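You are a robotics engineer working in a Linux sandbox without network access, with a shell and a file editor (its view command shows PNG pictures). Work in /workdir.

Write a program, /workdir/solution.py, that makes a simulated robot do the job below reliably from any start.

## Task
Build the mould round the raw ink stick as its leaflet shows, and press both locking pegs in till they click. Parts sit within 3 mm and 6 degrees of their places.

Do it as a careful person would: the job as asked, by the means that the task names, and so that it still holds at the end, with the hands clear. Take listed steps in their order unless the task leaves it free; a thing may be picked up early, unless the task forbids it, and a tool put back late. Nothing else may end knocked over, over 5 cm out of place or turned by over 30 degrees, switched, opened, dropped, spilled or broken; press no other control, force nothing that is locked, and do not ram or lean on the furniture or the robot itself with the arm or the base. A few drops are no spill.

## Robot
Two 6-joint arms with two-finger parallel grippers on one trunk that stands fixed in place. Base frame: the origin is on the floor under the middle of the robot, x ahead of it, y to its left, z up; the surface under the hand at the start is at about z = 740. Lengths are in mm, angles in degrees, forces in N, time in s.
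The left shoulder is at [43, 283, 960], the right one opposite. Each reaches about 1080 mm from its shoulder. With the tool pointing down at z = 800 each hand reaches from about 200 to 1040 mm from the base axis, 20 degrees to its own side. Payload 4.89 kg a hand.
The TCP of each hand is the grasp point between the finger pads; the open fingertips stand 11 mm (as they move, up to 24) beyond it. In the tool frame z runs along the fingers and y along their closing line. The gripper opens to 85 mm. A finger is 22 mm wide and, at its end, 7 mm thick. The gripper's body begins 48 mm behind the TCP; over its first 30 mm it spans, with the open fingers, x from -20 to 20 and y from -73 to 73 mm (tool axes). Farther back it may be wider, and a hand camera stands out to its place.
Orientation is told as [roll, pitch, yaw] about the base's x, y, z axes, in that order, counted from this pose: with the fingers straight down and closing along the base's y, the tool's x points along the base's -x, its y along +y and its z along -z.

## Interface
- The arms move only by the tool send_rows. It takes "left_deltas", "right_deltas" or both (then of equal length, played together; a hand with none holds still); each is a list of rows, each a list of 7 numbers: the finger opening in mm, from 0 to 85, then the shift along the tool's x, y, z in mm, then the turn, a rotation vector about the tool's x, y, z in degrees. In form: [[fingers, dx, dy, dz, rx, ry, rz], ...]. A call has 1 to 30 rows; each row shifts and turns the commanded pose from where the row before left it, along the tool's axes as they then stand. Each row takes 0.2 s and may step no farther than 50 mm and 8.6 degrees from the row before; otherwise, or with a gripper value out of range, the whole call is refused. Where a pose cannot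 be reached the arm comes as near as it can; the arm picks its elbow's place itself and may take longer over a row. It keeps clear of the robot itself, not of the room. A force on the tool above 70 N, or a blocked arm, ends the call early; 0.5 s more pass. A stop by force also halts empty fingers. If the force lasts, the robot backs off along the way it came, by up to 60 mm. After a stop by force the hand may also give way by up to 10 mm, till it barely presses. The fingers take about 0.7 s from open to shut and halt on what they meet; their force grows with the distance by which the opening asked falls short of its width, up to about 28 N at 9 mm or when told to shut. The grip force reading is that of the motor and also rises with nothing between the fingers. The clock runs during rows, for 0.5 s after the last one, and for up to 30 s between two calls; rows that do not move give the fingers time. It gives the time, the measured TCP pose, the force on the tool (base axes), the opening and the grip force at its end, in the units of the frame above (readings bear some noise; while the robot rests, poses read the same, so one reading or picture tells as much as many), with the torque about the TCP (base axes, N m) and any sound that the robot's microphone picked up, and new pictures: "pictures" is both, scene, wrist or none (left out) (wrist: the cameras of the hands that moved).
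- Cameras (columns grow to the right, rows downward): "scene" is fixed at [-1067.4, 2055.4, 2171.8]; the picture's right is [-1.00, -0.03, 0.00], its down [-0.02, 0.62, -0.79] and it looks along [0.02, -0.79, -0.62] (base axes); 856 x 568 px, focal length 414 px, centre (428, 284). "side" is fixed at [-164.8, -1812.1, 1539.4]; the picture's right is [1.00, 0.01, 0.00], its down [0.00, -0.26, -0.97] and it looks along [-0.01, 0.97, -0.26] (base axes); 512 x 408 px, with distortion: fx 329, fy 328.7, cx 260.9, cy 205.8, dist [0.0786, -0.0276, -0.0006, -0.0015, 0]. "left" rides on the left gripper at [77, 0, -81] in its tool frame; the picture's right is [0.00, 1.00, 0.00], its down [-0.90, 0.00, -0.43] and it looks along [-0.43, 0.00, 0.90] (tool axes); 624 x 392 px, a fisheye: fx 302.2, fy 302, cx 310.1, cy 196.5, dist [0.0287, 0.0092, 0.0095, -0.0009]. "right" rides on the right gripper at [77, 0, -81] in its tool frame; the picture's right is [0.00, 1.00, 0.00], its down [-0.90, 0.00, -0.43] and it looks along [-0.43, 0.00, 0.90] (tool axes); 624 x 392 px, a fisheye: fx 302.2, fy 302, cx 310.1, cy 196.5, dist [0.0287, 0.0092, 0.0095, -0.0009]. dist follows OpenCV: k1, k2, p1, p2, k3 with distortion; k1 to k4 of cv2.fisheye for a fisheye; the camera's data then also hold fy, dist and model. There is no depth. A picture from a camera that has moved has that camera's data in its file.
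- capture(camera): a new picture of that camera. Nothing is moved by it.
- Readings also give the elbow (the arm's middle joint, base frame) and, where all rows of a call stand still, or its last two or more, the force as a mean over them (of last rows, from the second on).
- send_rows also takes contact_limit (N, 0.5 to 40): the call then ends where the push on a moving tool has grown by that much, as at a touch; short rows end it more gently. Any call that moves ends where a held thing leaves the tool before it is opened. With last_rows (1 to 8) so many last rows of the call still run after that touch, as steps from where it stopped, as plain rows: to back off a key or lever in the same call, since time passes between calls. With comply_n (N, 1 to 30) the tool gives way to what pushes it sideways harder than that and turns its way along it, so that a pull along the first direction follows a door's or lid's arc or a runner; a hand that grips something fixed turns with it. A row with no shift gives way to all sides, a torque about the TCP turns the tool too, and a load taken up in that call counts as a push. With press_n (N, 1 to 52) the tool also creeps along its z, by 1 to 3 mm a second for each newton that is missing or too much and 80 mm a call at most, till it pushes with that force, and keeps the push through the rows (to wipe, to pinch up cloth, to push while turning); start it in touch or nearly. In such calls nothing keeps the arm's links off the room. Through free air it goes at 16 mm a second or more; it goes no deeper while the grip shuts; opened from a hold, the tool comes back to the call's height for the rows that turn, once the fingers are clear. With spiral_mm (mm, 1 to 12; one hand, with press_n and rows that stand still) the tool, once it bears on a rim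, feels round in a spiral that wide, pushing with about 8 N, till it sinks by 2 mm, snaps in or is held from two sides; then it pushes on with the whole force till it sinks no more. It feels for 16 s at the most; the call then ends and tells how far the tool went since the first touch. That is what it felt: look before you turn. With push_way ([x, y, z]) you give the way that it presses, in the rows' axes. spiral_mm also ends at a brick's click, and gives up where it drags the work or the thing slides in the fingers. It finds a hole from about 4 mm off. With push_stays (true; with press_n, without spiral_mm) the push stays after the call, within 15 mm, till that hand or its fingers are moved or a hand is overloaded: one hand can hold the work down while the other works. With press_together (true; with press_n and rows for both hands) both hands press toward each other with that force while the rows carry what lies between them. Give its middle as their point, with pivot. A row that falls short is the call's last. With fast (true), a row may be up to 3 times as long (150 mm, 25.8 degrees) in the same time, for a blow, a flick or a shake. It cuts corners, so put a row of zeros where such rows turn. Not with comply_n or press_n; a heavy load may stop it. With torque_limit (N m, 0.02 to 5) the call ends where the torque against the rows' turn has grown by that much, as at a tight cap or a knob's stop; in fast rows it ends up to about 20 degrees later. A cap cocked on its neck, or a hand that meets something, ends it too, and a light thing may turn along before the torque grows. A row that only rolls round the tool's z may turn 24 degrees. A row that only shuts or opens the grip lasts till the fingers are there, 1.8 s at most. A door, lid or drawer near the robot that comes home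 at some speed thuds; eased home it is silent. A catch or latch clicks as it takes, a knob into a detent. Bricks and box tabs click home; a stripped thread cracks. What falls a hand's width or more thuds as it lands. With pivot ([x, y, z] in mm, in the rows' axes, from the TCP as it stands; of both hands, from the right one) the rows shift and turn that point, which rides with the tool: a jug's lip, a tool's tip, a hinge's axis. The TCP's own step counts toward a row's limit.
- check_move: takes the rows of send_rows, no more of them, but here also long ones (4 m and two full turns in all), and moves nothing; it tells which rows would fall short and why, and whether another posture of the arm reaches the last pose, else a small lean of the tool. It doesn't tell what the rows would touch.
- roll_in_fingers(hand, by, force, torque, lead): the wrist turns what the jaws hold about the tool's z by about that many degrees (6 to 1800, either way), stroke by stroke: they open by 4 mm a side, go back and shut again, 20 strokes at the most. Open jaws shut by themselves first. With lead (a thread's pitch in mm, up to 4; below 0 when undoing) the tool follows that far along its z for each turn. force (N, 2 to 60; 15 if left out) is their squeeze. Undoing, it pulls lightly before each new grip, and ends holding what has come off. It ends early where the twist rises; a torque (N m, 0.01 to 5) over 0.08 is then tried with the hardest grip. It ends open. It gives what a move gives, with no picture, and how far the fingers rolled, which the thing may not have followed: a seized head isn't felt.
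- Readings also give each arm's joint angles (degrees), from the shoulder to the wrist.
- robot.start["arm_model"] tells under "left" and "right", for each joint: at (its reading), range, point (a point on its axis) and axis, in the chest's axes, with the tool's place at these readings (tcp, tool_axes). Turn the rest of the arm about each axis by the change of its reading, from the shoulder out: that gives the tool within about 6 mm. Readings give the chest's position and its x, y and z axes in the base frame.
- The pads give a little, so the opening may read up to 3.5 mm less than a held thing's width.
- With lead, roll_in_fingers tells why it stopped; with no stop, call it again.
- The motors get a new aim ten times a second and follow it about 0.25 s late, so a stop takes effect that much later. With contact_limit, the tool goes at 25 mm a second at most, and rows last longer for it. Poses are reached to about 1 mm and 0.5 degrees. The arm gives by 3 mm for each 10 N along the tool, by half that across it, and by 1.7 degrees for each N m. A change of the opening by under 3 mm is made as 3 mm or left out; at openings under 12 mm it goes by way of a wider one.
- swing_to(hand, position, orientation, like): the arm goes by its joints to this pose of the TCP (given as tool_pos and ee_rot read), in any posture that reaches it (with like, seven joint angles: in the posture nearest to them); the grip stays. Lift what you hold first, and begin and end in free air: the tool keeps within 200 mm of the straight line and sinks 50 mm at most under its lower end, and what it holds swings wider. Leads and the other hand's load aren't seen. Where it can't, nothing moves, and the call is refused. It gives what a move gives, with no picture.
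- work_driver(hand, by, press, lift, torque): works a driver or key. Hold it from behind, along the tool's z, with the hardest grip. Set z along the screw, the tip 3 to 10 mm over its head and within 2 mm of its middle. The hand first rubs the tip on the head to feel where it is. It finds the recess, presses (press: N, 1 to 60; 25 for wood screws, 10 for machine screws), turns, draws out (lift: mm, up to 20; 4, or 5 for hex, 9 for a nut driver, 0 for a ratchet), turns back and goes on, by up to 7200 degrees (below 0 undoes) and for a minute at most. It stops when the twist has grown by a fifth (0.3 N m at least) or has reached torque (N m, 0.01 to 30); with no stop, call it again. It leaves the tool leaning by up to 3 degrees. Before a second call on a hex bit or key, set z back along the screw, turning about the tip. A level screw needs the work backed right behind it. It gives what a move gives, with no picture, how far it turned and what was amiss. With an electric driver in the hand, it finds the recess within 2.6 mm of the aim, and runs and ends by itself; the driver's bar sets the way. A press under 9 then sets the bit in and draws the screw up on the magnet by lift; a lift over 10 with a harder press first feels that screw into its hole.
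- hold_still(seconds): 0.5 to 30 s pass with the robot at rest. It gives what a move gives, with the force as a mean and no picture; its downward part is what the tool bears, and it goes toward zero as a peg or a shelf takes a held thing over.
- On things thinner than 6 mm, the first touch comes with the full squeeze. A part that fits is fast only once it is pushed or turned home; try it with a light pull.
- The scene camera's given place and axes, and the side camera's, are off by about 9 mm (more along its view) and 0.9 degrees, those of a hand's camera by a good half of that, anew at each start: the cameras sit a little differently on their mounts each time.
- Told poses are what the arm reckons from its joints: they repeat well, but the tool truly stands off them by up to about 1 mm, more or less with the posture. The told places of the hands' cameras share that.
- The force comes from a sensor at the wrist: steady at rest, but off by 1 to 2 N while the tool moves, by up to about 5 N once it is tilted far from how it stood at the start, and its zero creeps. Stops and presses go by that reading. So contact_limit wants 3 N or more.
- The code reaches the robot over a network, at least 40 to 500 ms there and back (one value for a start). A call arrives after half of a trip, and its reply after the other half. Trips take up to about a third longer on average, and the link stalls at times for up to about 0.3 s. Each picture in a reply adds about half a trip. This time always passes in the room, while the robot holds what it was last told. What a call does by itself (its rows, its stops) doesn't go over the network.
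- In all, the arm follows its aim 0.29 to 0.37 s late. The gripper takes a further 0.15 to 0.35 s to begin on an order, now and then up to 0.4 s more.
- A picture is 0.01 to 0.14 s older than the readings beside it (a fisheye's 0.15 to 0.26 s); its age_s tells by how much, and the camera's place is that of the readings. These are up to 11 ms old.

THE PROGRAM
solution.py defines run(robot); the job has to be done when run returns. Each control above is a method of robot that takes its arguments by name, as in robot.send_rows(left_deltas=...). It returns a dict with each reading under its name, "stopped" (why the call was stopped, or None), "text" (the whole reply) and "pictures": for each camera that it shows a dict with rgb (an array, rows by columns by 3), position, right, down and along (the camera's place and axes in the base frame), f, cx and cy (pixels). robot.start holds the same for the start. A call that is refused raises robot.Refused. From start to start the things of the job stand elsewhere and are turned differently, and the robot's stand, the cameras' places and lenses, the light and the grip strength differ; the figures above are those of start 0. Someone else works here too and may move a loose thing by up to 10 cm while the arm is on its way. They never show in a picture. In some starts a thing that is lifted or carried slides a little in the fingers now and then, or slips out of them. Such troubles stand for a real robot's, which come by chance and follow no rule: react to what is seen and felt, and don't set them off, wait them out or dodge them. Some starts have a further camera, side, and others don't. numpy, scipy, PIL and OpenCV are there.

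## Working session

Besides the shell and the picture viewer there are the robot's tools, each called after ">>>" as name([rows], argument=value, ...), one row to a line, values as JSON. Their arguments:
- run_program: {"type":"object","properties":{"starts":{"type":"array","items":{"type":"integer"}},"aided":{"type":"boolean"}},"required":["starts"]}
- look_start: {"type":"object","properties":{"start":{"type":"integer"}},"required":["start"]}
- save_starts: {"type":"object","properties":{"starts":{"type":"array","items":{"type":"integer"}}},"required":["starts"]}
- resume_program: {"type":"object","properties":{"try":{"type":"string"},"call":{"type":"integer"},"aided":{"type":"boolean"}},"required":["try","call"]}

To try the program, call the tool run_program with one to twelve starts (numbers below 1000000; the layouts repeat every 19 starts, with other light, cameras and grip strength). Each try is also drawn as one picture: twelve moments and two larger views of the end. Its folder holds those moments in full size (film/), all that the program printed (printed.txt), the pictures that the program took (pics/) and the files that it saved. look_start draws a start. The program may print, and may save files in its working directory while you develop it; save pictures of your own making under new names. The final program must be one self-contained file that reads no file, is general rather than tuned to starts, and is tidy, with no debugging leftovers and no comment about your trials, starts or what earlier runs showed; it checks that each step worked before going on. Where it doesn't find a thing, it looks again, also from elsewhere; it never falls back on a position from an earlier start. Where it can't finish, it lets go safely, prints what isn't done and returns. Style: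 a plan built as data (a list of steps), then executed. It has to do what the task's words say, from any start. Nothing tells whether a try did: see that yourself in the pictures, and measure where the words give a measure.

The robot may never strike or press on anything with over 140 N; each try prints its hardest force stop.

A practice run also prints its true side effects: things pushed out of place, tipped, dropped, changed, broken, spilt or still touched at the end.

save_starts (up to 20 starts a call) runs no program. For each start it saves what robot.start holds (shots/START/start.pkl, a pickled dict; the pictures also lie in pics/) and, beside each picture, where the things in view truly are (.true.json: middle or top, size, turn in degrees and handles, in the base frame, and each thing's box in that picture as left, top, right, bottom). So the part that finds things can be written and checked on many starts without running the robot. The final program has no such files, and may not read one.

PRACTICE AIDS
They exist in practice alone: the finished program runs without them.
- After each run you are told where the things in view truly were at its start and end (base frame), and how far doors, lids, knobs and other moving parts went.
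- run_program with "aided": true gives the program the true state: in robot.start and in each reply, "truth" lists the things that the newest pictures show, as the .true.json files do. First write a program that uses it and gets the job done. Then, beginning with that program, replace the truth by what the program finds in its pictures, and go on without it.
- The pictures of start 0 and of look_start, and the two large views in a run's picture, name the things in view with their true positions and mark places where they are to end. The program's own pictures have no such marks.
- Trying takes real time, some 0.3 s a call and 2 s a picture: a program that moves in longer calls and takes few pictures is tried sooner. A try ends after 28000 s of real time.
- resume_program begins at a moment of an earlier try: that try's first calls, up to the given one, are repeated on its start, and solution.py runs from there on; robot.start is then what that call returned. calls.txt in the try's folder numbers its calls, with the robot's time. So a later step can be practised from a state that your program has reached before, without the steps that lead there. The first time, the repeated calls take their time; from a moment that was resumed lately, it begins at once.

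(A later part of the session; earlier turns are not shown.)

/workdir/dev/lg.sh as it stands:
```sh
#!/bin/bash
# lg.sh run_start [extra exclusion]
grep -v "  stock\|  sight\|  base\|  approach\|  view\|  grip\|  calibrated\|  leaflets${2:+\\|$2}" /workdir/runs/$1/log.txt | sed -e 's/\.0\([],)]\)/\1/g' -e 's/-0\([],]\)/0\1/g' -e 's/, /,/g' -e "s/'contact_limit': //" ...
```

>>> run_program(starts=[104,105,106,107,108,109,110,111])

```text
start 104: the program ran to its end; ended at 1052 s after 398 calls; force stops 0; side effects: none; picture: runs/013_start104/film.png
truly, at the start (base frame, mm): carved die middle [570.0, 300.0, 746.0], turned 9.0 degrees; end block middle [690.0, 408.0, 754.0], turned -44.0 degrees; side cheek middle [676.0, -68.0, 754.0], turned -29.0 degrees; end block middle [602.0, 53.0, 754.0], turned -67.0 degrees; side cheek middle [552.0, -213.0, 754.0], turned 35.0 degrees; raw ink stick middle [555.0, 391.0, 746.0], turned 108.0 degrees; red pressing block middle [721.0, 302.0, 749.0], turned -144.0 degrees; mould yoke middle [537.0, 134.0, 746.0], turned -101.0 degrees; blue locking peg middle [856.0, -156.0, 750.0], turned -174.0 degrees; blue locking peg middle [784.0, -150.0, 749.0], turned -143.0 degrees; peg holder middle [567.0, -98.0, 756.0], turned -90.0 degrees; mould leaflet middle [893.0, 117.0, 873.0], turned -88.0 degrees
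truly, at the end (base frame, mm): carved die middle [697.0, 100.0, 766.0], turned -90.0 degrees; end block middle [697.0, 153.0, 774.0], turned 90.0 degrees; side cheek middle [676.0, 100.0, 774.0], turned -90.0 degrees; end block middle [697.0, 48.0, 774.0], turned -90.0 degrees; side cheek middle [718.0, 100.0, 774.0], turned 90.0 degrees; raw ink stick middle [697.0, 100.0, 778.0], turned 91.0 degrees; red pressing block middle [698.0, 101.0, 793.0], turned 90.0 degrees; mould yoke middle [697.0, 100.0, 809.0], turned -90.0 degrees; blue locking peg middle [697.0, 183.0, 811.0], turned 169.0 degrees; blue locking peg middle [697.0, 17.0, 811.0], turned 168.0 degrees; blue-bound cane middle [525.0, -605.0, 755.0], turned -179.0 degrees; pocket brush middle [539.0, 635.0, 752.0], turned 0.0 degrees; white-bound cane middle [571.0, -605.0, 755.0], turned -179.0 degrees; brush rest middle [540.0, 650.0, 746.0], turned -90.0 degrees; brass brush cap middle [620.0, 585.0, 761.0], turned -90.0 degrees; cane rest middle [592.0, -605.0, 746.0], turned -90.0 degrees
set the second side cheek: the side cheek does not lie as it did
put in the ink stick: the ink stick slipped from the fingers
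lay the yoke on the posts: the yoke slipped from the fingers

start 105: the program ran to its end; ended at 753 s after 282 calls; force stops 0; side effects: none; picture: runs/013_start105/film.png
truly, at the start (base frame, mm): carved die middle [669.0, 306.0, 746.0], turned -65.0 degrees; end block middle [613.0, 188.0, 754.0], turned 26.0 degrees; side cheek middle [549.0, -241.0, 754.0], turned -81.0 degrees; end block middle [701.0, 200.0, 754.0], turned -3.0 degrees; side cheek middle [759.0, -230.0, 754.0], turned -18.0 degrees; raw ink stick middle [576.0, 24.0, 746.0], turned -133.0 degrees; red pressing block middle [766.0, 314.0, 749.0], turned 38.0 degrees; mould yoke middle [658.0, 50.0, 746.0], turned -93.0 degrees; blue locking peg middle [790.0, -303.0, 749.0], turned -94.0 degrees; blue locking peg middle [610.0, -340.0, 749.0], turned -171.0 degrees; peg holder middle [617.0, -248.0, 756.0], turned -90.0 degrees; brass brush cap middle [670.0, 435.0, 761.0], turned -90.0 degrees; cork stopper middle [747.0, 437.0, 751.0], turned -90.0 degrees; red-bound cane middle [667.0, -755.0, 755.0], turned -179.0 degrees
truly, at the end (base frame, mm): carved die middle [747.0, -50.0, 766.0], turned -90.0 degrees; end block middle [747.0, 3.0, 774.0], turned 180.0 degrees; side cheek middle [768.0, -50.0, 774.0], turned -90.0 degrees; end block middle [747.0, -103.0, 774.0], turned 0.0 degrees; side cheek middle [727.0, -50.0, 774.0], turned 90.0 degrees; raw ink stick middle [748.0, -51.0, 778.0], turned -90.0 degrees; red pressing block middle [748.0, -50.0, 793.0], turned -90.0 degrees; mould yoke middle [747.0, -50.0, 809.0], turned -90.0 degrees; blue locking peg middle [747.0, 33.0, 811.0], turned 168.0 degrees; blue locking peg middle [747.0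, -133.0, 811.0], turned 179.0 degrees; pocket brush middle [589.0, 485.0, 752.0], turned 0.0 degrees; brush rest middle [590.0, 500.0, 746.0], turned -90.0 degrees; brass brush cap middle [670.0, 435.0, 761.0], turned -90.0 degrees; white mixing dish middle [670.0, 512.0, 749.0], turned -90.0 degrees; blue-bound cane middle [575.0, -755.0, 755.0], turned -179.0 degrees; white-bound cane middle [621.0, -755.0, 755.0], turned -179.0 degrees

start 106: the program ran to its end; ended at 645 s after 245 calls; force stops 0; side effects: none; picture: runs/013_start106/film.png
truly, at the start (base frame, mm): carved die middle [576.0, 132.0, 746.0], turned -23.0 degrees; end block middle [622.0, -7.0, 754.0], turned 125.0 degrees; side cheek middle [591.0, -335.0, 754.0], turned -171.0 degrees; end block middle [671.0, 117.0, 754.0], turned -94.0 degrees; side cheek middle [806.0, -223.0, 754.0], turned -28.0 degrees; raw ink stick middle [502.0, -118.0, 746.0], turned -94.0 degrees; red pressing block middle [528.0, 36.0, 749.0], turned -87.0 degrees; mould yoke middle [572.0, -50.0, 746.0], turned -90.0 degrees; blue locking peg middle [841.0, -329.0, 749.0], turned -47.0 degrees; blue locking peg middle [627.0, -76.0, 749.0], turned 140.0 degrees; peg holder middle [567.0, -248.0, 756.0], turned -90.0 degrees; mould leaflet middle [885.0, 43.0, 873.0], turned -91.0 degrees; brass brush cap middle [620.0, 435.0, 761.0], turned -90.0 degrees
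truly, at the end (base frame, mm): carved die middle [697.0, -50.0, 766.0], turned -90.0 degrees; end block middle [697.0, 3.0, 774.0], turned -180.0 degrees; side cheek middle [676.0, -50.0, 774.0], turned 90.0 degrees; end block middle [697.0, -103.0, 774.0], turned -90.0 degrees; side cheek middle [718.0, -50.0, 774.0], turned -90.0 degrees; raw ink stick middle [698.0, -49.0, 778.0], turned -90.0 degrees; red pressing block middle [697.0, -50.0, 793.0], turned -90.0 degrees; mould yoke middle [697.0, -49.0, 809.0], turned -90.0 degrees; blue locking peg middle [841.0, -329.0, 749.0], turned -47.0 degrees; blue locking peg middle [627.0, -76.0, 749.0], turned 140.0 degrees; pocket brush middle [539.0, 485.0, 752.0], turned 0.0 degrees; brush rest middle [540.0, 500.0, 746.0], turned -90.0 degrees; white mixing dish middle [620.0, 512.0, 749.0], turned -90.0 degrees; blue-bound cane middle [525.0, -755.0, 755.0], turned -179.0 degrees; white-bound cane middle [571.0, -755.0, 755.0], turned -179.0 degrees; teal water pot middle [697.0, 515.0, 761.0], turned -90.0 degrees
stick the first peg in: the fingers cannot get at the locking peg
stick the first peg in: the fingers cannot get at the locking peg
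stick the first peg in: the fingers cannot get at the locking peg
Not done: stick the first peg in; press the first peg home; stick the second peg in; press the second peg home; check the finished mould

start 107: the program ran to its end; ended at 894 s after 309 calls; force stops 0; side effects: none; picture: runs/013_start107/film.png
truly, at the start (base frame, mm): carved die middle [616.0, -134.0, 746.0], turned -119.0 degrees; end block middle [717.0, 128.0, 754.0], turned 1.0 degrees; side cheek middle [488.0, -250.0, 754.0], turned -87.0 degrees; end block middle [644.0, 104.0, 754.0], turned 27.0 degrees; side cheek middle [676.0, -276.0, 754.0], turned 60.0 degrees; raw ink stick middle [578.0, 245.0, 746.0], turned 43.0 degrees; red pressing block middle [726.0, 176.0, 749.0], turned 179.0 degrees; mould yoke middle [506.0, -39.0, 746.0], turned -67.0 degrees; blue locking peg middle [582.0, -335.0, 749.0], turned 177.0 degrees; blue locking peg middle [763.0, -13.0, 749.0], turned 133.0 degrees; peg holder middle [567.0, -248.0, 756.0], turned -90.0 degrees
truly, at the end (base frame, mm): side cheek middle [718.0, -50.0, 774.0], turned -90.0 degrees; end block middle [697.0, 3.0, 774.0], turned 0.0 degrees; side cheek middle [677.0, -49.0, 774.0], turned -90.0 degrees; raw ink stick middle [697.0, -50.0, 778.0], turned 88.0 degrees; red pressing block middle [698.0, -50.0, 793.0], turned -91.0 degrees; mould yoke middle [697.0, -50.0, 809.0], turned 90.0 degrees; blue locking peg middle [697.0, 33.0, 811.0], turned -149.0 degrees; pocket brush middle [539.0, 485.0, 752.0], turned 0.0 degrees; brush rest middle [540.0, 500.0, 746.0], turned -90.0 degrees; white mixing dish middle [620.0, 512.0, 749.0], turned -90.0 degrees; blue-bound cane middle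 [525.0, -755.0, 755.0], turned -179.0 degrees; white-bound cane middle [571.0, -755.0, 755.0], turned -179.0 degrees; teal water pot middle [697.0, 515.0, 761.0], turned -90.0 degrees; cane rest middle [592.0, -755.0, 746.0], turned -90.0 degrees; paint block middle [662.0, 680.0, 753.0], turned -90.0 degrees; cork stopper middle [697.0, 437.0, 751.0], turned -90.0 degrees

start 108: the program ran to its end; ended at 2406 s after 913 calls; force stops 0; side effects: mould peg on the floor; picture: runs/013_start108/film.png
truly, at the start (base frame, mm): carved die middle [579.0, 384.0, 746.0], turned -30.0 degrees; end block middle [506.0, 110.0, 754.0], turned 165.0 degrees; side cheek middle [590.0, 76.0, 754.0], turned -105.0 degrees; end block middle [824.0, 373.0, 754.0], turned -62.0 degrees; side cheek middle [793.0, -193.0, 754.0], turned -168.0 degrees; raw ink stick middle [767.0, 236.0, 746.0], turned -109.0 degrees; red pressing block middle [499.0, 54.0, 749.0], turned -8.0 degrees; mould yoke middle [621.0, 241.0, 746.0], turned -3.0 degrees; blue locking peg middle [588.0, 186.0, 750.0], turned 155.0 degrees; blue locking peg middle [494.0, -39.0, 749.0], turned 89.0 degrees; brass brush cap middle [620.0, 535.0, 761.0], turned -90.0 degrees; cork stopper middle [697.0, 537.0, 751.0], turned -90.0 degrees; pocket brush middle [539.0, 585.0, 752.0], turned 0.0 degrees; white mixing dish middle [620.0, 612.0, 749.0], turned -90.0 degrees; teal water pot middle [697.0, 615.0, 761.0], turned -90.0 degrees; brush rest middle [540.0, 600.0, 746.0], turned -90.0 degrees
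truly, at the end (base frame, mm): carved die middle [697.0, 50.0, 766.0], turned -90.0 degrees; end block middle [697.0, 103.0, 774.0], turned 90.0 degrees; side cheek middle [718.0, 50.0, 774.0], turned -90.0 degrees; side cheek middle [677.0, 50.0, 774.0], turned 90.0 degrees; red pressing block middle [697.0, 50.0, 793.0], turned -90.0 degrees; mould yoke middle [697.0, 50.0, 809.0], turned -90.0 degrees; blue locking peg middle [697.0, -33.0, 811.0], turned -169.0 degrees; blue locking peg middle [-301.0, -673.0, 10.0], turned 129.0 degrees; pocket brush middle [539.0, 585.0, 752.0], turned 0.0 degrees; brush rest middle [540.0, 600.0, 746.0], turned -90.0 degrees; blue-bound cane middle [525.0, -655.0, 755.0], turned -179.0 degrees; brass brush cap middle [620.0, 535.0, 761.0], turned -90.0 degrees; white-bound cane middle [571.0, -655.0, 755.0], turned -179.0 degrees; cane rest middle [592.0, -655.0, 746.0], turned -90.0 degrees; red-bound cane middle [617.0, -655.0, 755.0], turned -179.0 degrees; black-bound cane middle [663.0, -655.0, 755.0], turned -179.0 degrees
lay the carved die on its pins: the carved die slipped from the fingers
put in the ink stick: the ink stick slipped from the fingers
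put in the pressing block: the pressing block slipped from the fingers
put in the pressing block: the pressing block was not taken the right way
stick the first peg in: the locking peg slipped from the fingers
stick the second peg in: no locking peg was found
stick the second peg in: no locking peg was found
stick the second peg in: no locking peg was found
Not done: stick the second peg in; press the second peg home; check the finished mould

start 109: the program ran to its end; ended at 823 s after 295 calls; force stops 0; side effects: none; picture: runs/013_start109/film.png
truly, at the start (base frame, mm): carved die middle [566.0, 314.0, 746.0], turned 49.0 degrees; end block middle [681.0, 257.0, 754.0], turned 15.0 degrees; side cheek middle [572.0, -2.0, 754.0], turned -87.0 degrees; end block middle [755.0, 219.0, 754.0], turned 140.0 degrees; side cheek middle [766.0, -38.0, 754.0], turned -92.0 degrees; raw ink stick middle [738.0, 329.0, 746.0], turned -110.0 degrees; red pressing block middle [506.0, 56.0, 749.0], turned 133.0 degrees; mould yoke middle [552.0, 150.0, 746.0], turned 13.0 degrees; blue locking peg middle [633.0, -223.0, 750.0], turned 166.0 degrees; blue locking peg middle [619.0, 37.0, 749.0], turned 108.0 degrees; peg holder middle [567.0, -148.0, 756.0], turned -90.0 degrees; mould leaflet middle [894.0, -3.0, 873.0], turned -91.0 degrees; brass brush cap middle [620.0, 535.0, 761.0], turned -90.0 degrees; cork stopper middle [697.0, 537.0, 751.0], turned -90.0 degrees
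truly, at the end (base frame, mm): carved die middle [697.0, 50.0, 766.0], turned -90.0 degrees; end block middle [697.0, 102.0, 774.0], turned 0.0 degrees; side cheek middle [718.0, 50.0, 774.0], turned -90.0 degrees; side cheek middle [676.0, 50.0, 774.0], turned -90.0 degrees; red pressing block middle [697.0, 49.0, 793.0], turned -90.0 degrees; mould yoke middle [697.0, 50.0, 809.0], turned 90.0 degrees; blue locking peg middle [697.0, -33.0, 811.0], turned -155.0 degrees; blue locking peg middle [697.0, 133.0, 811.0], turned 156.0 degrees; pocket brush middle [539.0, 585.0, 752.0], turned 0.0 degrees; brush rest middle [540.0, 600.0, 746.0], turned -90.0 degrees; blue-bound cane middle [525.0, -655.0, 755.0], turned -179.0 degrees; brass brush cap middle [620.0, 535.0, 761.0], turned -90.0 degrees; white-bound cane middle [571.0, -655.0, 755.0], turned -179.0 degrees; cane rest middle [592.0, -655.0, 746.0], turned -90.0 degrees; white mixing dish middle [620.0, 612.0, 749.0], turned -90.0 degrees; red-bound cane middle [617.0, -655.0, 755.0], turned -179.0 degrees

start 110: the program ran to its end; ended at 950 s after 356 calls; force stops 0; side effects: none; picture: runs/013_start110/film.png
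truly, at the start (base frame, mm): carved die middle [568.0, 163.0, 746.0], turned -25.0 degrees; end block middle [585.0, 259.0, 754.0], turned -6.0 degrees; side cheek middle [621.0, -177.0, 754.0], turned -178.0 degrees; end block middle [573.0, 333.0, 754.0], turned -50.0 degrees; side cheek middle [722.0, -34.0, 754.0], turned 0.0 degrees; raw ink stick middle [600.0, 396.0, 746.0], turned -9.0 degrees; red pressing block middle [758.0, 345.0, 749.0], turned -43.0 degrees; mould yoke middle [671.0, 266.0, 746.0], turned -90.0 degrees; blue locking peg middle [676.0, 126.0, 749.0], turned -111.0 degrees; blue locking peg middle [594.0, 57.0, 749.0], turned 19.0 degrees; peg holder middle [617.0, -98.0, 756.0], turned -90.0 degrees; brass brush cap middle [670.0, 585.0, 761.0], turned -90.0 degrees
truly, at the end (base frame, mm): carved die middle [747.0, 100.0, 766.0], turned -90.0 degrees; end block middle [747.0, 153.0, 774.0], turned -90.0 degrees; side cheek middle [768.0, 100.0, 774.0], turned 90.0 degrees; end block middle [747.0, 47.0, 774.0], turned 90.0 degrees; side cheek middle [726.0, 100.0, 774.0], turned -90.0 degrees; raw ink stick middle [748.0, 100.0, 778.0], turned -89.0 degrees; red pressing block middle [748.0, 100.0, 793.0], turned -90.0 degrees; mould yoke middle [747.0, 100.0, 809.0], turned -90.0 degrees; blue locking peg middle [747.0, 17.0, 811.0], turned 166.0 degrees; blue locking peg middle [747.0, 183.0, 811.0], turned -180.0 degrees; blue-bound cane middle [575.0, -605.0, 755.0], turned -179.0 degrees; pocket brush middle [589.0, 635.0, 752.0], turned 0.0 degrees; white-bound cane middle [621.0, -605.0, 755.0], turned -179.0 degrees; brush rest middle [590.0, 650.0, 746.0], turned -90.0 degrees; cane rest middle [642.0, -605.0, 746.0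], turned -90.0 degrees; brass brush cap middle [670.0, 585.0, 761.0], turned -90.0 degrees
set the second end block: the end block slipped from the fingers
set the second end block: the end block slipped from the fingers

start 111: the program ran to its end; ended at 937 s after 328 calls; force stops 0; side effects: none; picture: runs/013_start111/film.png
truly, at the start (base frame, mm): carved die middle [541.0, 204.0, 746.0], turned 120.0 degrees; end block middle [773.0, -150.0, 754.0], turned 24.0 degrees; side cheek middle [691.0, -267.0, 754.0], turned -174.0 degrees; end block middle [496.0, 112.0, 754.0], turned -171.0 degrees; side cheek middle [665.0, -386.0, 754.0], turned 31.0 degrees; raw ink stick middle [504.0, -180.0, 746.0], turned 111.0 degrees; red pressing block middle [729.0, 136.0, 749.0], turned -113.0 degrees; mould yoke middle [602.0, -86.0, 746.0], turned 70.0 degrees; blue locking peg middle [493.0, -32.0, 749.0], turned -169.0 degrees; blue locking peg middle [480.0, -321.0, 749.0], turned -123.0 degrees; peg holder middle [567.0, -298.0, 756.0], turned -90.0 degrees; brass brush cap middle [620.0, 385.0, 761.0], turned -90.0 degrees; cork stopper middle [697.0, 387.0, 751.0], turned -90.0 degrees; pocket brush middle [539.0, 435.0, 752.0], turned 0.0 degrees; brush rest middle [540.0, 450.0, 746.0], turned -90.0 degrees; mould leaflet middle [906.0, -126.0, 873.0], turned -91.0 degrees
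truly, at the end (base frame, mm): carved die middle [697.0, -100.0, 766.0], turned -90.0 degrees; end block middle [697.0, -152.0, 774.0], turned -90.0 degrees; side cheek middle [676.0, -100.0, 774.0], turned 90.0 degrees; end block middle [697.0, -47.0, 774.0], turned 180.0 degrees; side cheek middle [718.0, -100.0, 774.0], turned -90.0 degrees; raw ink stick middle [698.0, -99.0, 778.0], turned 90.0 degrees; red pressing block middle [697.0, -99.0, 793.0], turned 90.0 degrees; mould yoke middle [697.0, -99.0, 809.0], turned 90.0 degrees; blue locking peg middle [697.0, -183.0, 811.0], turned -171.0 degrees; blue locking peg middle [697.0, -17.0, 811.0], turned -163.0 degrees; pocket brush middle [539.0, 435.0, 752.0], turned 0.0 degrees; brush rest middle [540.0, 450.0, 746.0], turned -90.0 degrees; white mixing dish middle [620.0, 462.0, 749.0], turned -90.0 degrees; brass brush cap middle [620.0, 385.0, 761.0], turned -90.0 degrees; peg holder middle [567.0, -298.0, 756.0], turned -90.0 degrees; paint block middle [662.0, 630.0, 753.0], turned -90.0 degrees
set the second side cheek: the side cheek does not lie as it did
```

```bash
cd /workdir; awk '/fit \[stick the first/{f=1} f' runs/013_start106/log.txt | cut -c1-260 | head -20; echo; grep -n "stock" runs/013_start106/log.txt | tail -2 | cut -c1-400; echo; dev/lg.sh 013_start108 "  held\|measure take" | cut -c1-250 | head -150
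```

```text
> fit [stick the first peg in]
!! stick the first peg in: the fingers cannot get at the locking peg
> recover [stick the first peg in]
> hunt [locking peg:1.00@[696.5, -50.1, 859.1, -0.1, -0.0, -90.0]]
  view65 t=562.2 right [716.2, -51.0, 915.2, 0.3, 20.1, -0.2] open 85.2
  view66 t=568.6 right [717.2, -106.8, 883.8, -0.1, -15.1, 109.8] open 85.2
  view67 t=575.8 right [635.3, -86.1, 877.8, 0.0, -20.3, 30.0] open 85.2
  view68 t=582.5 right [635.8, -14.7, 878.2, -0.0, -20.0, -30.1] open 85.2
  view69 t=589.7 right [716.6, 6.2, 883.8, 0.0, -15.0, -109.9] open 85.2
  stock ['peg holder:0.93@[566.0, -249.0, 90.0]', 'locking peg:0.85@[843.0, -330.0, 42.0]', 'locking peg:0.81@[626.0, -77.0, 140.0]']
  located locking peg:0.89@[625.9, -77.0, 750.8, 98.3, -0.6, 140.4] in [view65, view66, view67, view68, view69] (2s) TRUE []
> note [locking peg:0.89@[625.9, -77.0, 750.8, 98.3, -0.6, 140.4]]
> review [[view65, view66, view67, view68, view69]]
  reviewed side cheek:0.87@[717.0, -50.2, 775.4, 1.8, -0.1, 90.0] from [717.2, -50.6, 774.9, -0.0, -0.1, 90.0]
  reviewed side cheek:0.58@[676.2, -50.8, 774.4, -0.5, 0.1, 89.9] from [675.4, -50.6, 774.9, -0.0, -0.1, 90.0]
  located side cheek:0.58@[676.2, -50.8, 774.4, -0.5, 0.1, 89.9] in [view65, view66, view67, view68, view69] (6s) TRUE []
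  reviewed yoke:0.81@[695.9, -50.0, 809.7, 0.0, -0.0, 90.0] from [696.3, -50.6, 809.9, -0.0, -0.1, 90.0]
> fit [stick the first peg in]
!! stick the first peg in: the fingers cannot get at the locking peg
> recover [stick the first peg in]

246:  stock ['peg holder:0.93@[566.0, -249.0, 90.0]', 'locking peg:0.85@[843.0, -330.0, 42.0]', 'locking peg:0.81@[626.0, -77.0, 140.0]']
263:  stock ['peg holder:1.00@[566.0, -249.0, 90.0]', 'locking peg:0.81@[626.0, -77.0, 141.0]', 'locking peg:0.66@[841.0, -331.0, 41.0]']

> fit [lay the carved die on its pins]
> take [left,carved die:0.88@[578.1,384,746.1,0,0,150.5],grasp(w24.0 m0 c0 [0,0,20.8,0,0,180])]
  send t=166.2 {7} -> None [] at [578.8,384.2,767.2,0.1,0.1,-29.3] aimz 766.9 F [0.1,-0.3,0.1] open 33.2
  taken carved die:1.00@[-0.1,0,-21.1,0,0,180]
> line_up [left,lay the carved die on its pins,[0,0]]
  hyp ['0.79 [0.3,0.6,-21.1,0,0,179.8]','0.67 [0.4,0.6,-21.2,0,0,179.8]','0.51 [0.4,0.6,-21,0,-0.2,179.8]']
!! lay the carved die on its pins: the carved die slipped from the fingers
> recover [lay the carved die on its pins]
> hunt [carved die:1.00@[697.6,50.1,811.4,-0.1,0.2,89.9]]
  located carved die:0.88@[697,51.1,766,-0.3,-0.1,90.2] in [21,22,23,24,25] (1s) TRUE []
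> note [carved die:0.88@[697,51.1,766,-0.3,-0.1,90.2]]
> re [[21,22,23,24,25]]
> fit [lay the carved die on its pins]
  measure fit carved die:0.82@[697.2,50.8,765.9,0.2,0.1,90.3] from [697.4,50.5,765.5,0,-0.1,90.1]
> fit [set the first end block]
> take [left,end block:1.00@[822.8,373.7,753.9,0,0,27.9],grasp(w24.0 m0 c0 [0,0,28.8,0,0,90])]
  send t=245.4 {7} -> None [] at [822.8,373.5,782.2,-0.2,0.2,118.1] aimz 782.5 F [-0.5,-0.3,0.1] open 33.2
  taken end block:1.00@[0.3,0,-28.5,0,0,-90]
> line_up [left,set the first end block,[0,0]]
  hyp ['0.74 [0.4,0.1,-28.5,0,0,-90]','0.64 [1.6,0.2,-30.1,0,0,-90]','0.36 [-1.2,0.1,-27.5,-4.5,0,-90]']
  hyp ['0.61 [0.7,0.2,-28.5,0,0,-90]','0.48 [1.1,0.2,-29,0,0,-90]','0.35 [1.1,0.2,-29,-0.1,0,-90]']
  send t=268.6 {10} -> None [] at [696.9,-2.6,802.6,0.1,0.1,-89.9] aimz 800.6 F [-0.8,0.1,4.1] open 24.0
  measure fit end block:0.42@[697.2,-3.1,773.4,0,-0.4,89.9] from [697,-2.7,773.5,0,-0.1,90.1]
> re [[33,34,35,36,37]]
  reed carved die:0.89@[696.9,51.1,766.1,-0.2,0,90.2] from [697.1,50.9,765.5,0,-0.1,90.1]
  reed end block:0.70@[697.1,-2.5,773.8,0.8,-0.1,90.3] from [697.2,-2.1,773.4,0,-0.1,90.1]
> fit [set the second end block]
> take [left,end block:0.99@[505.7,110.9,753.9,0,0,74.8],grasp(w24.0 m0 c0 [0,0,28.8,0,0,-90])]
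  send t=325.1 {7} -> None [] at [505.9,110.5,782.3,-0.1,-0.1,-15.3] aimz 782.6 F [-0.6,-0.4,0] open 33.2
  taken end block:1.00@[0,0,-28.6,0,0,90]
> line_up [left,set the second end block,[0,0]]
  hyp ['0.61 [-0.4,0.1,-28.7,0,0,90]','0.76 [1.5,0.1,-32.2,0,0,90]','0.63 [1.5,0.1,-32.2,0,0,90]']
  hyp ['0.52 [1.6,0.1,-32.2,0,0,90]','0.39 [1.4,0.1,-31.9,0,0,90]','0.26 [7.9,0.2,-35.7,-13.1,0,90]']
  send t=344.1 {10} -> None [] at [697.3,103.7,804.3,0,-0.1,-90.1] aimz 804.3 F [-0.4,-3.2,1] open 24.0
  measure fit end block:0.57@[697.3,103.5,773.2,0.1,-0.2,90.3] from [697,103.6,773.6,0,-0.1,90.1]
> re [[43,44,45,46,47]]
  reed carved die:0.92@[696.8,51.1,766.1,-0.2,-0.1,90.3] from [697.1,50.9,765.5,0,-0.1,90.1]
  reed end block:0.67@[697,-2.4,773.8,0.3,-0.5,89.7] from [697.2,-2.1,773.4,0,-0.1,90.1]
  reed end block:0.70@[697,104,773.9,0.7,0.7,89.7] from [696.9,103.9,773.6,0,-0.1,90.1]
> fit [set the first side cheek]
> take [left,side cheek:0.97@[590,76.8,754,0,0,74.7],grasp(w16.0 m0 c0 [0,0,26.1,0,0,180])]
  send t=399.0 {7} -> None [] at [590.6,76.4,779.7,0.1,-0.1,-105.3] aimz 780.1 F [0.1,-0.5,0.1] open 25.6
  taken side cheek:1.00@[-0.2,0,-25.7,0,0,180]
> line_up [left,set the first side cheek,[0,0]]
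  hyp ['0.82 [-0.2,0.5,-25.7,0,-0.1,179.9]','0.70 [-0.1,0.5,-25.8,0,-0.1,179.9]','0.57 [-0.2,0.5,-25.7,0,-0.2,179.9]']
  hyp ['0.93 [0,0.4,-25.7,0,-0.1,180]','0.80 [0,0.4,-25.6,0,-0.1,180]','0.67 [-0.1,0.4,-25.4,0,-0.3,180]']
  send t=422.7 {10} -> None [] at [717.9,50,799.8,0,-0.1,-89.6] aimz 798.0 F [-1.2,-0.7,3.6] open 16.0
  measure fit side cheek:1.00@[718.2,50.1,773.9,0,-0.2,90.3] from [718.2,50.5,773.5,0,-0.1,90.2]
> fit [set the second side cheek]
> take [right,side cheek:1.00@[793.1,-192,754.1,0,0,12.2],grasp(w16.0 m0 c0 [0,0,26.1,0,0,0])]
  send t=452.5 {7} -> None [] at [792.8,-192.2,780.4,-0.3,-0.2,12.2] aimz 780.4 F [-0.7,-0.8,0.1] open 24.8
  taken side cheek:1.00@[0.2,0,-26.2,0,0,0]
> line_up [right,set the second side cheek,[0,0]]
  hyp ['0.91 [-0.7,-0.1,-26.4,0,0,0.1]','0.81 [-0.8,-0.1,-26.6,0,0,0.1]','0.68 [-0.7,-0.1,-26.7,0,-0.2,0.1]']
  hyp ['0.98 [-0.7,0,-26.3,0,-0.1,0.1]','0.86 [-0.8,0,-26.1,0,-0.1,0.1]','0.73 [-0.8,0,-26,0,0,0.1]']
  send t=475.6 {10} -> None [] at [676.5,50.4,800.4,-0.1,-0.1,-89.8] aimz 798.9 F [-1.6,-0.7,3.8] open 16.0
  measure fit side cheek:0.99@[676.3,51.1,774.5,0,-0.1,90.3] from [676,50.8,774.2,0,-0.1,90]
> fit [put in the ink stick]
> take [left,ink stick:0.99@[766.5,237,745.9,0,0,70.9],grasp(w22.0 m0 c0 [0,0,23.4,0,0,180])]
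  send t=506.2 {7} -> None [] at [766.7,236.8,769.3,0,-0.1,-109.3] aimz 769.2 F [0.4,-0.3,0.1] open 30.8
  taken ink stick:1.00@[0,0,-23.4,0,0,180]
> line_up [left,put in the ink stick,[0,0]]
!! put in the ink stick: the ink stick slipped from the fingers
> recover [put in the ink stick]
> hunt [ink stick:1.00@[766.6,236.6,819.4,-0.1,0.1,70.7]]
  located ink stick:0.99@[765.9,236.9,746.3,175.6,-0.1,-109.3] in [60,61,62,63,64] (4s) TRUE []
> note [ink stick:0.99@[765.9,236.9,746.3,175.6,-0.1,-109.3]]
> fit [put in the ink stick]
> take [left,ink stick:0.99@[765.9,236.9,746.3,-4.4,-0.1,-109.3],grasp(w22.0 m0 c0 [0,0,23.4,0,0,180])]
  send t=567.1 {7} -> None [] at [767.4,236.9,769.5,4.3,0.3,70.8] aimz 769.7 F [-0.6,-0.1,-0.7] open 31.2
  taken ink stick:1.00@[-0.2,0,-23.6,0,0,180]
> line_up [left,put in the ink stick,[0,0]]
  hyp ['0.92 [0.3,0.2,-23.6,0,0,180]','0.81 [0.7,0.2,-24.2,0,0,180]','0.65 [1,0.3,-23.6,0,4.1,-180]']
  hyp ['0.57 [0.3,0.6,-23.6,0,0,-179.9]','0.44 [-0.8,0.8,-21.4,0,0,-179.8]','0.31 [-1,0.8,-21.1,0,-1.5,-179.9]']
  send t=587.1 {10} -> None [] at [696.9,51.1,811.8,-0.1,0,-89.9] aimz 811.9 F [-0.1,-0.4,0.5] open 21.6
  measure fit ink stick:0.58@[695.1,51.4,778.7,-0.2,-0.3,90.4] from [697,50.7,777.5,0,-0.1,90.1]
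> re [[69,70,71,72,73]]
  reed end block:0.73@[697.8,-2.3,773.9,-2.9,0.2,90.2] from [697.2,-2.1,773.4,0,-0.1,90.1]
  reed end block:0.71@[697.6,103.8,774,-2.6,0.5,89.1] from [696.9,103.9,773.6,0,-0.1,90.1]
  reed side cheek:0.96@[717.9,50.5,773.8,0.1,0,90.3] from [718,51,773.5,0,-0.1,90.1]
  reed side cheek:0.88@[676.4,51.2,773.9,-0.3,-0.1,90.3] from [676.2,50.9,773.5,0,-0.1,90.1]
  reed ink stick:0.75@[696.1,50.7,778.6,0,-1.2,90.8] from [697.1,50.9,777.5,0,-0.1,90.1]
> fit [put in the pressing block]
> take [left,pressing block:0.89@[498.6,54.9,748.9,0,0,172.1],grasp(w24.0 m0 c0 [0,0,21.8,0,0,180])]
  send t=643.8 {7} -> None [] at [499.1,55,770.6,-0.2,-0.1,-7.7] aimz 770.5 F [-0.1,-0.4,-0.4] open 33.6
  taken pressing block:1.00@[-0.3,0,-21.9,0,0,180]
> line_up [left,put in the pressing block,[0,0]]
!! put in the pressing block: the pressing block slipped from the fingers
> recover [put in the pressing block]
> hunt [pressing block:1.00@[498.6,55.3,816.2,-0.2,0.1,172.3]]
  located pressing block:0.92@[503.1,69.6,751.9,-90.1,-0.4,162.5] in [76,77,78,79,80] (3s) TRUE []
> note [pressing block:0.92@[503.1,69.6,751.9,-90.1,-0.4,162.5]]
> fit [put in the pressing block]
> take [left,pressing block:0.92@[503.1,69.6,751.9,89.9,-0.4,162.5],grasp(w80.0 m1 c10 [0,11.6,9.4,0,65,90])]
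  send t=697.6 {7} -> None [] at [506.2,76.6,763.9,-0.5,-24.8,-107.3] aimz 763.2 F [-1,-1,0.4] open 85.2
  taken pressing block:1.00@[2.8,0,-15.2,65,0,-90]
> line_up [left,put in the pressing block,[0,0]]
> set_down [left,put in the pressing block]
  hyp ['1.00 [3.3,0.5,-15.1,65,0.1,-90.1]','0.88 [3.3,0.6,-15.1,65,0.2,-90.2]','0.70 [3.8,0.5,-16,70.1,0.2,-90.2]']
  send t=715.2 {5} -> None [] at [579.6,-11,764,-0.4,-25,-89.9] aimz 762.6 F [0.6,-2.1,2.6] open 79.6
> note [pressing block:1.00@[580,-20,752,90,0,180]]
> take [left,pressing block:1.00@[580,-20,752,90,0,180],grasp(w80.0 m1 c10 [0,11.6,9.4,0,65,90])]
  send t=729.0 {7} -> None [] at [579.7,-11.2,763.6,0,-25,-89.6] aimz 763.1 F [0.3,-1.3,0.2] open 85.2
  taken pressing block:1.00@[2.7,0,-15,65,0,-90]
> line_up [left,put in the pressing block,[0,0]]
> set_down [left,put in the pressing block]
  hyp ['1.00 [3.1,-0.1,-15,65,0,-89.9]','0.88 [3.4,-0.1,-15.4,65,0,-89.9]','0.71 [3.8,-0.1,-15.9,67.3,0,-89.9]']
  send t=741.3 {5} -> None [] at [579.9,-11.6,763.8,0.1,-25,-90.1] aimz 762.4 F [-0.7,-0.9,1.2] open 79.6
> note [pressing block:1.00@[580,-20,752,90,0,180]]
> take [left,pressing block:1.00@[580,-20,752,90,0,180],grasp(w80.0 m1 c10 [0,11.6,9.4,0,65,90])]
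  send t=755.0 {7} -> None [] at [579.7,-11.6,763.7,0,-25,-90] aimz 762.9 F [-0.1,-1.8,1.2] open 85.2
  taken pressing block:1.00@[2.4,0,-15,65,0,-90]
> line_up [left,put in the pressing block,[0,0]]
> set_down [left,put in the pressing block]
  hyp ['1.00 [2.9,0.3,-15.1,65,0,-90]','0.88 [3.4,0.3,-15.8,65,0,-90]','0.75 [3.7,0.3,-16.2,67.2,0,-90]']
  send t=767.1 {5} -> None [] at [580,-12.1,764.1,0,-25.1,-90.1] aimz 762.6 F [-0.7,-2,2.6] open 79.6
> note [pressing block:1.00@[580,-20,752,90,0,180]]
> take [left,pressing block:1.00@[580,-20,752,90,0,180],grasp(w80.0 m1 c10 [0,11.6,9.4,0,65,90])]
  send t=780.9 {7} -> None [] at [580,-12.9,764,0,-25.1,-90.1] aimz 763.0 F [-0.5,-0.9,0.3] open 85.2
  taken pressing block:1.00@[2.4,0,-15.1,65,0,-90]
> line_up [left,put in the pressing block,[0,0]]
> set_down [left,put in the pressing block]
  hyp ['1.00 [2.8,0.2,-15.1,65,0,-89.9]','0.88 [3,0.3,-15.4,65,0,-89.9]','0.75 [3.3,0.2,-15.9,67.3,0,-89.9]']
  send t=793.1 {5} -> None [] at [580,-11.6,764,0.1,-25.1,-90.1] aimz 762.7 F [-0.6,-1.2,2.5] open 79.6
> note [pressing block:1.00@[580,-20,752,90,0,180]]
!! put in the pressing block: the pressing block was not taken the right way
> recover [put in the pressing block]
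> hunt [pressing block:1.00@[579.7,-12.2,861,0.1,-25.1,-90.1]]
  located pressing block:0.00@[696.8,51.4,794.2,-1.8,0.4,90.2] in [89,90,91,92,93] (0s) TRUE []
> re [[89,90,91,92,93]]
  reed end block:0.85@[698.2,-2,774.1,-3.4,-0.3,90.9] from [697.2,-2.1,773.4,0,-0.1,90.1]
  reed end block:0.76@[697.8,104,774.1,-2.3,-0.4,90.4] from [696.9,103.9,773.6,0,-0.1,90.1]
  reed side cheek:0.64@[717.8,50.7,774.1,-0.1,-0.3,90.5] from [718,51,773.5,0,-0.1,90.1]
  reed side cheek:0.92@[676.6,51.2,774.1,-0.5,-0.1,90.4] from [676.2,50.9,773.5,0,-0.1,90.1]
  reed ink stick:0.78@[696.5,51.3,778.5,0.1,-0.6,90.3] from [697.1,50.9,777.5,0,-0.1,90.1]
> fit [put in the pressing block]
> take [left,pressing block:1.00@[580,-20,752,90,0,180],grasp(w80.0 m1 c10 [0,11.6,9.4,0,65,90])]
  send t=845.8 {7} -> None [] at [579.6,-10.9,763.3,0.1,-25.2,-90.3] aimz 763.0 F [-0.1,-1.9,0.4] open 85.2
  taken pressing block:1.00@[3.4,0,-15.1,65,0,-90]
> line_up [left,put in the pressing block,[0,0]]
> set_down [left,put in the pressing block]
  hyp ['1.00 [3.8,0,-15,65,0,-89.9]','0.88 [3.9,-0.1,-15.2,65,-0.1,-89.9]','0.75 [3.8,-0.1,-15,63.3,-0.1,-89.9]']
  send t=865.4 {5} -> stopped in row 22 (left hand): the force on the tool changed by as muc [] at [540.6,87.6,758,-0.4,65.1,-90.3] aimz 758.0 F [-0.3,2.3,3.1] open 79.6
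> note [pressing block:1.00@[540,100,749,0,0,180]]
> take [left,pressing block:0.92@[540.3,99.9,748.9,0,0,0.4],grasp(w24.0 m0 c0 [0,0,21.8,0,0,0])]
  send t=888.6 {7} -> None [] at [540.4,99.9,771.2,-0.2,-0.1,0.3] aimz 770.3 F [-0.4,-0.1,0.1] open 33.2
  taken pressing block:1.00@[0,0,-22.6,0,0,0]
> line_up [left,put in the pressing block,[0,0]]
  hyp ['0.99 [0.4,0.2,-22.5,0,0,-0.1]','0.85 [0.7,0.2,-22.8,0,-0.1,-0.1]','0.72 [0.8,0.2,-23.3,0,-0.9,-0.1]']
  hyp ['0.77 [0.6,0.4,-22.5,0,-0.1,-0.2]','0.64 [0.4,0.5,-21.5,0,-0.1,-0.2]','0.58 [1.1,0.5,-23.4,0,-2.5,-0.2]']
```

```bash
cd /workdir && dev/lg.sh 013_start108 "  held\|measure take\|  reed" | cut -c1-250 | awk '/fit \[stick the first/{f=1} f' | head -40; for r in 104 110; do echo == $r; dev/lg.sh 013_start$r "  held\|measure take\|  reed" | cut -c1-220 | grep -B4 -A5 "slipped"; done; grep -n "stock" runs/013_start106/log.txt | head -5 | cut -c1-700
```

```text
> fit [stick the first peg in]
> take [left,locking peg:0.91@[494.7,-38.6,749.5,0,0,89.6],grasp(w19.0 m1 c16 [-8,0,22,0,0,180])]
  send t=965.5 {7} -> None [] at [494.1,-47.1,771.1,-0.1,0.2,-89.8] aimz 771.5 F [-0.3,0.3,-0.5] open 28.4
  taken locking peg:1.00@[-8,0,-21.6,0,0,180]
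> line_up [left,stick the first peg in,[0,0]]
> set_down [left,stick the first peg in]
!! stick the first peg in: the locking peg slipped from the fingers
> recover [stick the first peg in]
> hunt [locking peg:1.00@[527.3,30.7,863.4,0.1,0.2,27.9]]
  located locking peg:0.02@[696.9,-32,817.7,-179.9,81.6,-91] in [108,109,110,111,112] (1s) TRUE []
> fit [stick the first peg in]
> take [left,locking peg:0.96@[587.4,185.9,749.5,0,0,65.9],grasp(w19 m0 c0 [-24.5,0,17,0,45,180])]
  send t=1026.7 {7} -> None [] at [577.8,162.9,766.8,-0.1,44.9,-114.6] aimz 766.5 F [0.3,0.6,0.6] open 28.4
  taken locking peg:1.00@[-5.5,0,-29.7,0,45,-180]
> line_up [left,stick the first peg in,[0,0]]
  hyp ['0.81 [-5.6,-0.3,-29.7,0,45,-180]','0.60 [-4.2,-0.3,-32.7,0,45,-180]','0.58 [-3.9,-0.3,-32.5,0,39.9,-180]']
  hyp ['0.79 [-6.2,0.2,-29.8,0,45,180]','0.67 [-5.3,0.3,-32.8,0,45,179.9]','0.62 [-4.3,0.3,-33.8,0,40.1,180]']
  send t=1047.9 {10} -> None [] at [679.9,-32.2,846.5,-0.2,-45.2,0.4] aimz 844.0 F [1.9,-1.1,6.2] open 18.8
  measure fit locking peg:0.89@[697.6,-32,820.3,53,89.8,143] from [696.7,-32.1,820.5,-13.2,89.9,76.9]
> press [press the first peg home]
  send t=1063.0 {4} -> stopped in row 18 (left hand): the force on the tool changed by as muc [] at [697,-32,866.1,0.2,-0.3,0] aimz 866.1 F [0.8,-0.7,0.9] open 0.0
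  send t=1069.6 {38} -> None ['heard: snap'] at [697.4,-32,855.8,0.1,-0.2,0] aimz 839.1 F [-6.9,4.5,34.5] open 0.0
> fit [stick the second peg in]
> hunt [locking peg:1.00@[697.1,50.9,759.5,0,-0.1,90.1]]
  located locking peg:0.09@[832.2,43.3,784.5,-174.9,15,53.8] in [130,131,132,133,134] (2s) TRUE []
> re [[130,131,132,133,134]]
  reed side cheek:0.86@[717.6,50.9,774.5,1.8,0,90.2] from [718,51.3,774.1,0,-0.1,90.1]
  reed side cheek:0.71@[676.9,51.5,774.1,-0.6,0,90.2] from [676.2,51.2,774.1,0,-0.1,90.1]
  reed yoke:0.85@[696.4,50.9,809,0.4,0,90.1] from [697,51.2,809.1,0,-0.1,90.1]
  reed locking peg:0.93@[697,-32,811.5,-172.2,89.9,-77] from [697.2,-31.8,811,-12,89.9,78.1]
> hunt [locking peg:1.00@[760,-330,0,0,0,0]]
  located locking peg:0.00@[696.1,133.9,820.7,162.5,80.5,-107] in [135,136,137,138,139] (0s) TRUE []
> hunt [locking peg:1.00@[760,-110,0,0,0,0]]
  located locking peg:0.07@[837.1,26.9,795.8,104.8,-51.9,-2.8] in [140,141,142,143,144] (1s) TRUE []
> hunt [locking peg:1.00@[760,110,0,0,0,0]]
  located locking peg:0.10@[812.8,31.7,787.9,144,-2.3,177.1] in [145,146,147,148,149] (2s) TRUE []
> re [[145,146,147,148,149]]
  reed side cheek:0.70@[717.7,50.7,774.6,0.7,-0.1,90.3] from [718,51.3,774.1,0,-0.1,90.1]
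  reed side cheek:0.77@[676.7,51.4,774.2,-0.2,0,90.3] from [676.2,51.2,774.1,0,-0.1,90.1]
  reed yoke:0.82@[696.4,50.8,809.2,0.3,0,90.1] from [697,51.2,809.1,0,-0.1,90.1]
== 104
> take [left,ink stick:1.00@[555.6,391.5,745.9,0,0,107.8],grasp(w22.0 m0 c0 [0,0,23.4,0,0,180])]
  send t=568.7 {7} -> None [] at [556.4,391.3,769.3,-0.1,0.2,-72.2] aimz 769.2 F [0.3,0.1,0.4] open 31.1
  taken ink stick:1.00@[0.3,0,-23.5,0,0,180]
> line_up [left,put in the ink stick,[0,0]]
!! put in the ink stick: the ink stick slipped from the fingers
> recover [put in the ink stick]
> hunt [ink stick:1.00@[698.2,99.9,860.8,0,-0.2,90.2]]
  located ink stick:0.87@[697,100.6,779,3,-0.2,91.2] in [66,67,68,69,70] (3s) TRUE []
> note [ink stick:0.87@[697,100.6,779,3,-0.2,91.2]]
> re [[66,67,68,69,70]]
--
> take [left,yoke:1.00@[537.6,134,746,0,0,79.2],grasp(w26.0 m0 c0 [0,0,20.6,0,0,180])]
  send t=679.8 {7} -> None [] at [537.7,133.8,766.9,-0.1,-0.1,-100.6] aimz 766.7 F [0.3,0.6,-0.3] open 34.7
  taken yoke:1.00@[-0.1,0,-20.9,0,0,180]
> line_up [left,lay the yoke on the posts,[0,0]]
!! lay the yoke on the posts: the yoke slipped from the fingers
> recover [lay the yoke on the posts]
> hunt [yoke:1.00@[537.5,134,802.2,0,0.1,79.4]]
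  located yoke:0.86@[538.4,134.1,746,179.4,0,79.5] in [79,80,81,82,83] (3s) TRUE []
> note [yoke:0.86@[538.4,134.1,746,179.4,0,79.5]]
> fit [lay the yoke on the posts]
== 110
> take [left,end block:1.00@[586,259.4,754,0,0,83.7],grasp(w24.0 m0 c0 [0,0,28.8,0,0,-90])]
  send t=327.2 {7} -> None [] at [586.2,259.2,783.4,-0.1,0.1,-6.1] aimz 782.6 F [0.7,-0.1,0.2] open 33.1
  taken end block:1.00@[-0.1,0,-29.8,0,0,90]
> line_up [left,set the second end block,[0,0]]
!! set the second end block: the end block slipped from the fingers
> recover [set the second end block]
> hunt [end block:1.00@[585.2,259.1,852.7,0,0.1,83.9]]
  located end block:0.93@[584.7,259.1,754.1,-179.9,0.2,-6] in [37,38,39,40,41] (9s) TRUE []
> note [end block:0.93@[584.7,259.1,754.1,-179.9,0.2,-6]]
> fit [set the second end block]
> take [left,end block:1.00@[584.9,259.1,753.9,0,0,83.7],grasp(w24.0 m0 c0 [0,0,28.8,0,0,-90])]
  send t=401.9 {7} -> None [] at [585,258.9,782.6,-0.1,0.2,-5.9] aimz 782.6 F [0.5,0,0.1] open 33.1
  taken end block:1.00@[0.1,0,-28.7,0,0,90]
> line_up [left,set the second end block,[0,0]]
!! set the second end block: the end block slipped from the fingers
> recover [set the second end block]
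> hunt [end block:1.00@[585.2,258.7,835.1,0.1,0,84.1]]
  located end block:0.95@[585.4,258.6,754.1,0.1,0,-95.7] in [45,46,47,48,49] (8s) TRUE []
> note [end block:0.95@[585.4,258.6,754.1,0.1,0,-95.7]]
> fit [set the second end block]
23:  stock ['peg holder:1.00@[568.0, -246.0, 90.0]', 'end block:1.00@[622.0, -6.0, 36.0]', 'ink stick:1.00@[503.0, -117.0, 87.0]', 'end block:0.94@[670.0, 118.0, 176.0]', 'side cheek:0.94@[806.0, -220.0, 152.0]', 'side cheek:0.89@[592.0, -332.0, 9.0]', 'carved die:0.88@[576.0, 134.0, 157.0]', 'locking peg:0.87@[626.0, -74.0, 141.0]', 'yoke:0.71@[572.0, -48.0, 90.0]', 'pressing block:0.70@[529.0, 37.0, 93.0]']
24:  stock ['peg holder:1.00@[568.0, -246.0, 90.0]', 'ink stick:1.00@[503.0, -117.0, 87.0]', 'side cheek:0.98@[807.0, -220.0, 152.0]', 'yoke:0.95@[573.0, -49.0, 90.0]', 'end block:0.91@[670.0, 118.0, -2.0]', 'end block:0.91@[622.0, -6.0, 32.0]', 'side cheek:0.89@[592.0, -332.0, 9.0]', 'carved die:0.88@[576.0, 134.0, 157.0]', 'locking peg:0.84@[627.0, -75.0, 141.0]', 'pressing block:0.70@[529.0, 37.0, 93.0]']
25:  stock ['carved die:1.00@[576.0, 133.0, 157.0]', 'ink stick:1.00@[502.0, -119.0, 86.0]', 'end block:0.99@[621.0, -7.0, 36.0]', 'side cheek:0.99@[590.0, -336.0, 9.0]', 'side cheek:0.97@[807.0, -224.0, 152.0]', 'peg holder:0.97@[566.0, -249.0, 90.0]', 'end block:0.91@[671.0, 118.0, 82.0]', 'locking peg:0.89@[627.0, -76.0, 136.0]', 'pressing block:0.73@[528.0, 36.0, 93.0]', 'yoke:0.71@[571.0, -50.0, 90.0]']
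26:  stock ['end block:1.00@[669.0, 118.0, 85.0]', 'ink stick:1.00@[502.0, -119.0, 86.0]', 'side cheek:0.99@[590.0, -336.0, 9.0]', 'peg holder:0.97@[566.0, -249.0, 90.0]', 'end block:0.94@[621.0, -7.0, 33.0]', 'carved die:0.94@[575.0, 134.0, 157.0]', 'side cheek:0.94@[806.0, -223.0, 152.0]', 'yoke:0.92@[571.0, -50.0, 90.0]', 'pressing block:0.81@[525.0, 36.0, 90.0]', 'locking peg:0.81@[626.0, -76.0, 139.0]']
29:  stock ['peg holder:1.00@[568.0, -246.0, 90.0]', 'ink stick:0.99@[503.0, -117.0, 87.0]', 'side cheek:0.99@[590.0, -336.0, 9.0]', 'end block:0.97@[671.0, 118.0, 87.0]', 'end block:0.94@[621.0, -7.0, 33.0]', 'carved die:0.94@[577.0, 134.0, 157.0]', 'side cheek:0.94@[806.0, -223.0, 152.0]', 'locking peg:0.81@[626.0, -76.0, 139.0]', 'pressing block:0.73@[529.0, 37.0, 93.0]', 'yoke:0.73@[573.0, -49.0, 90.0]']
```

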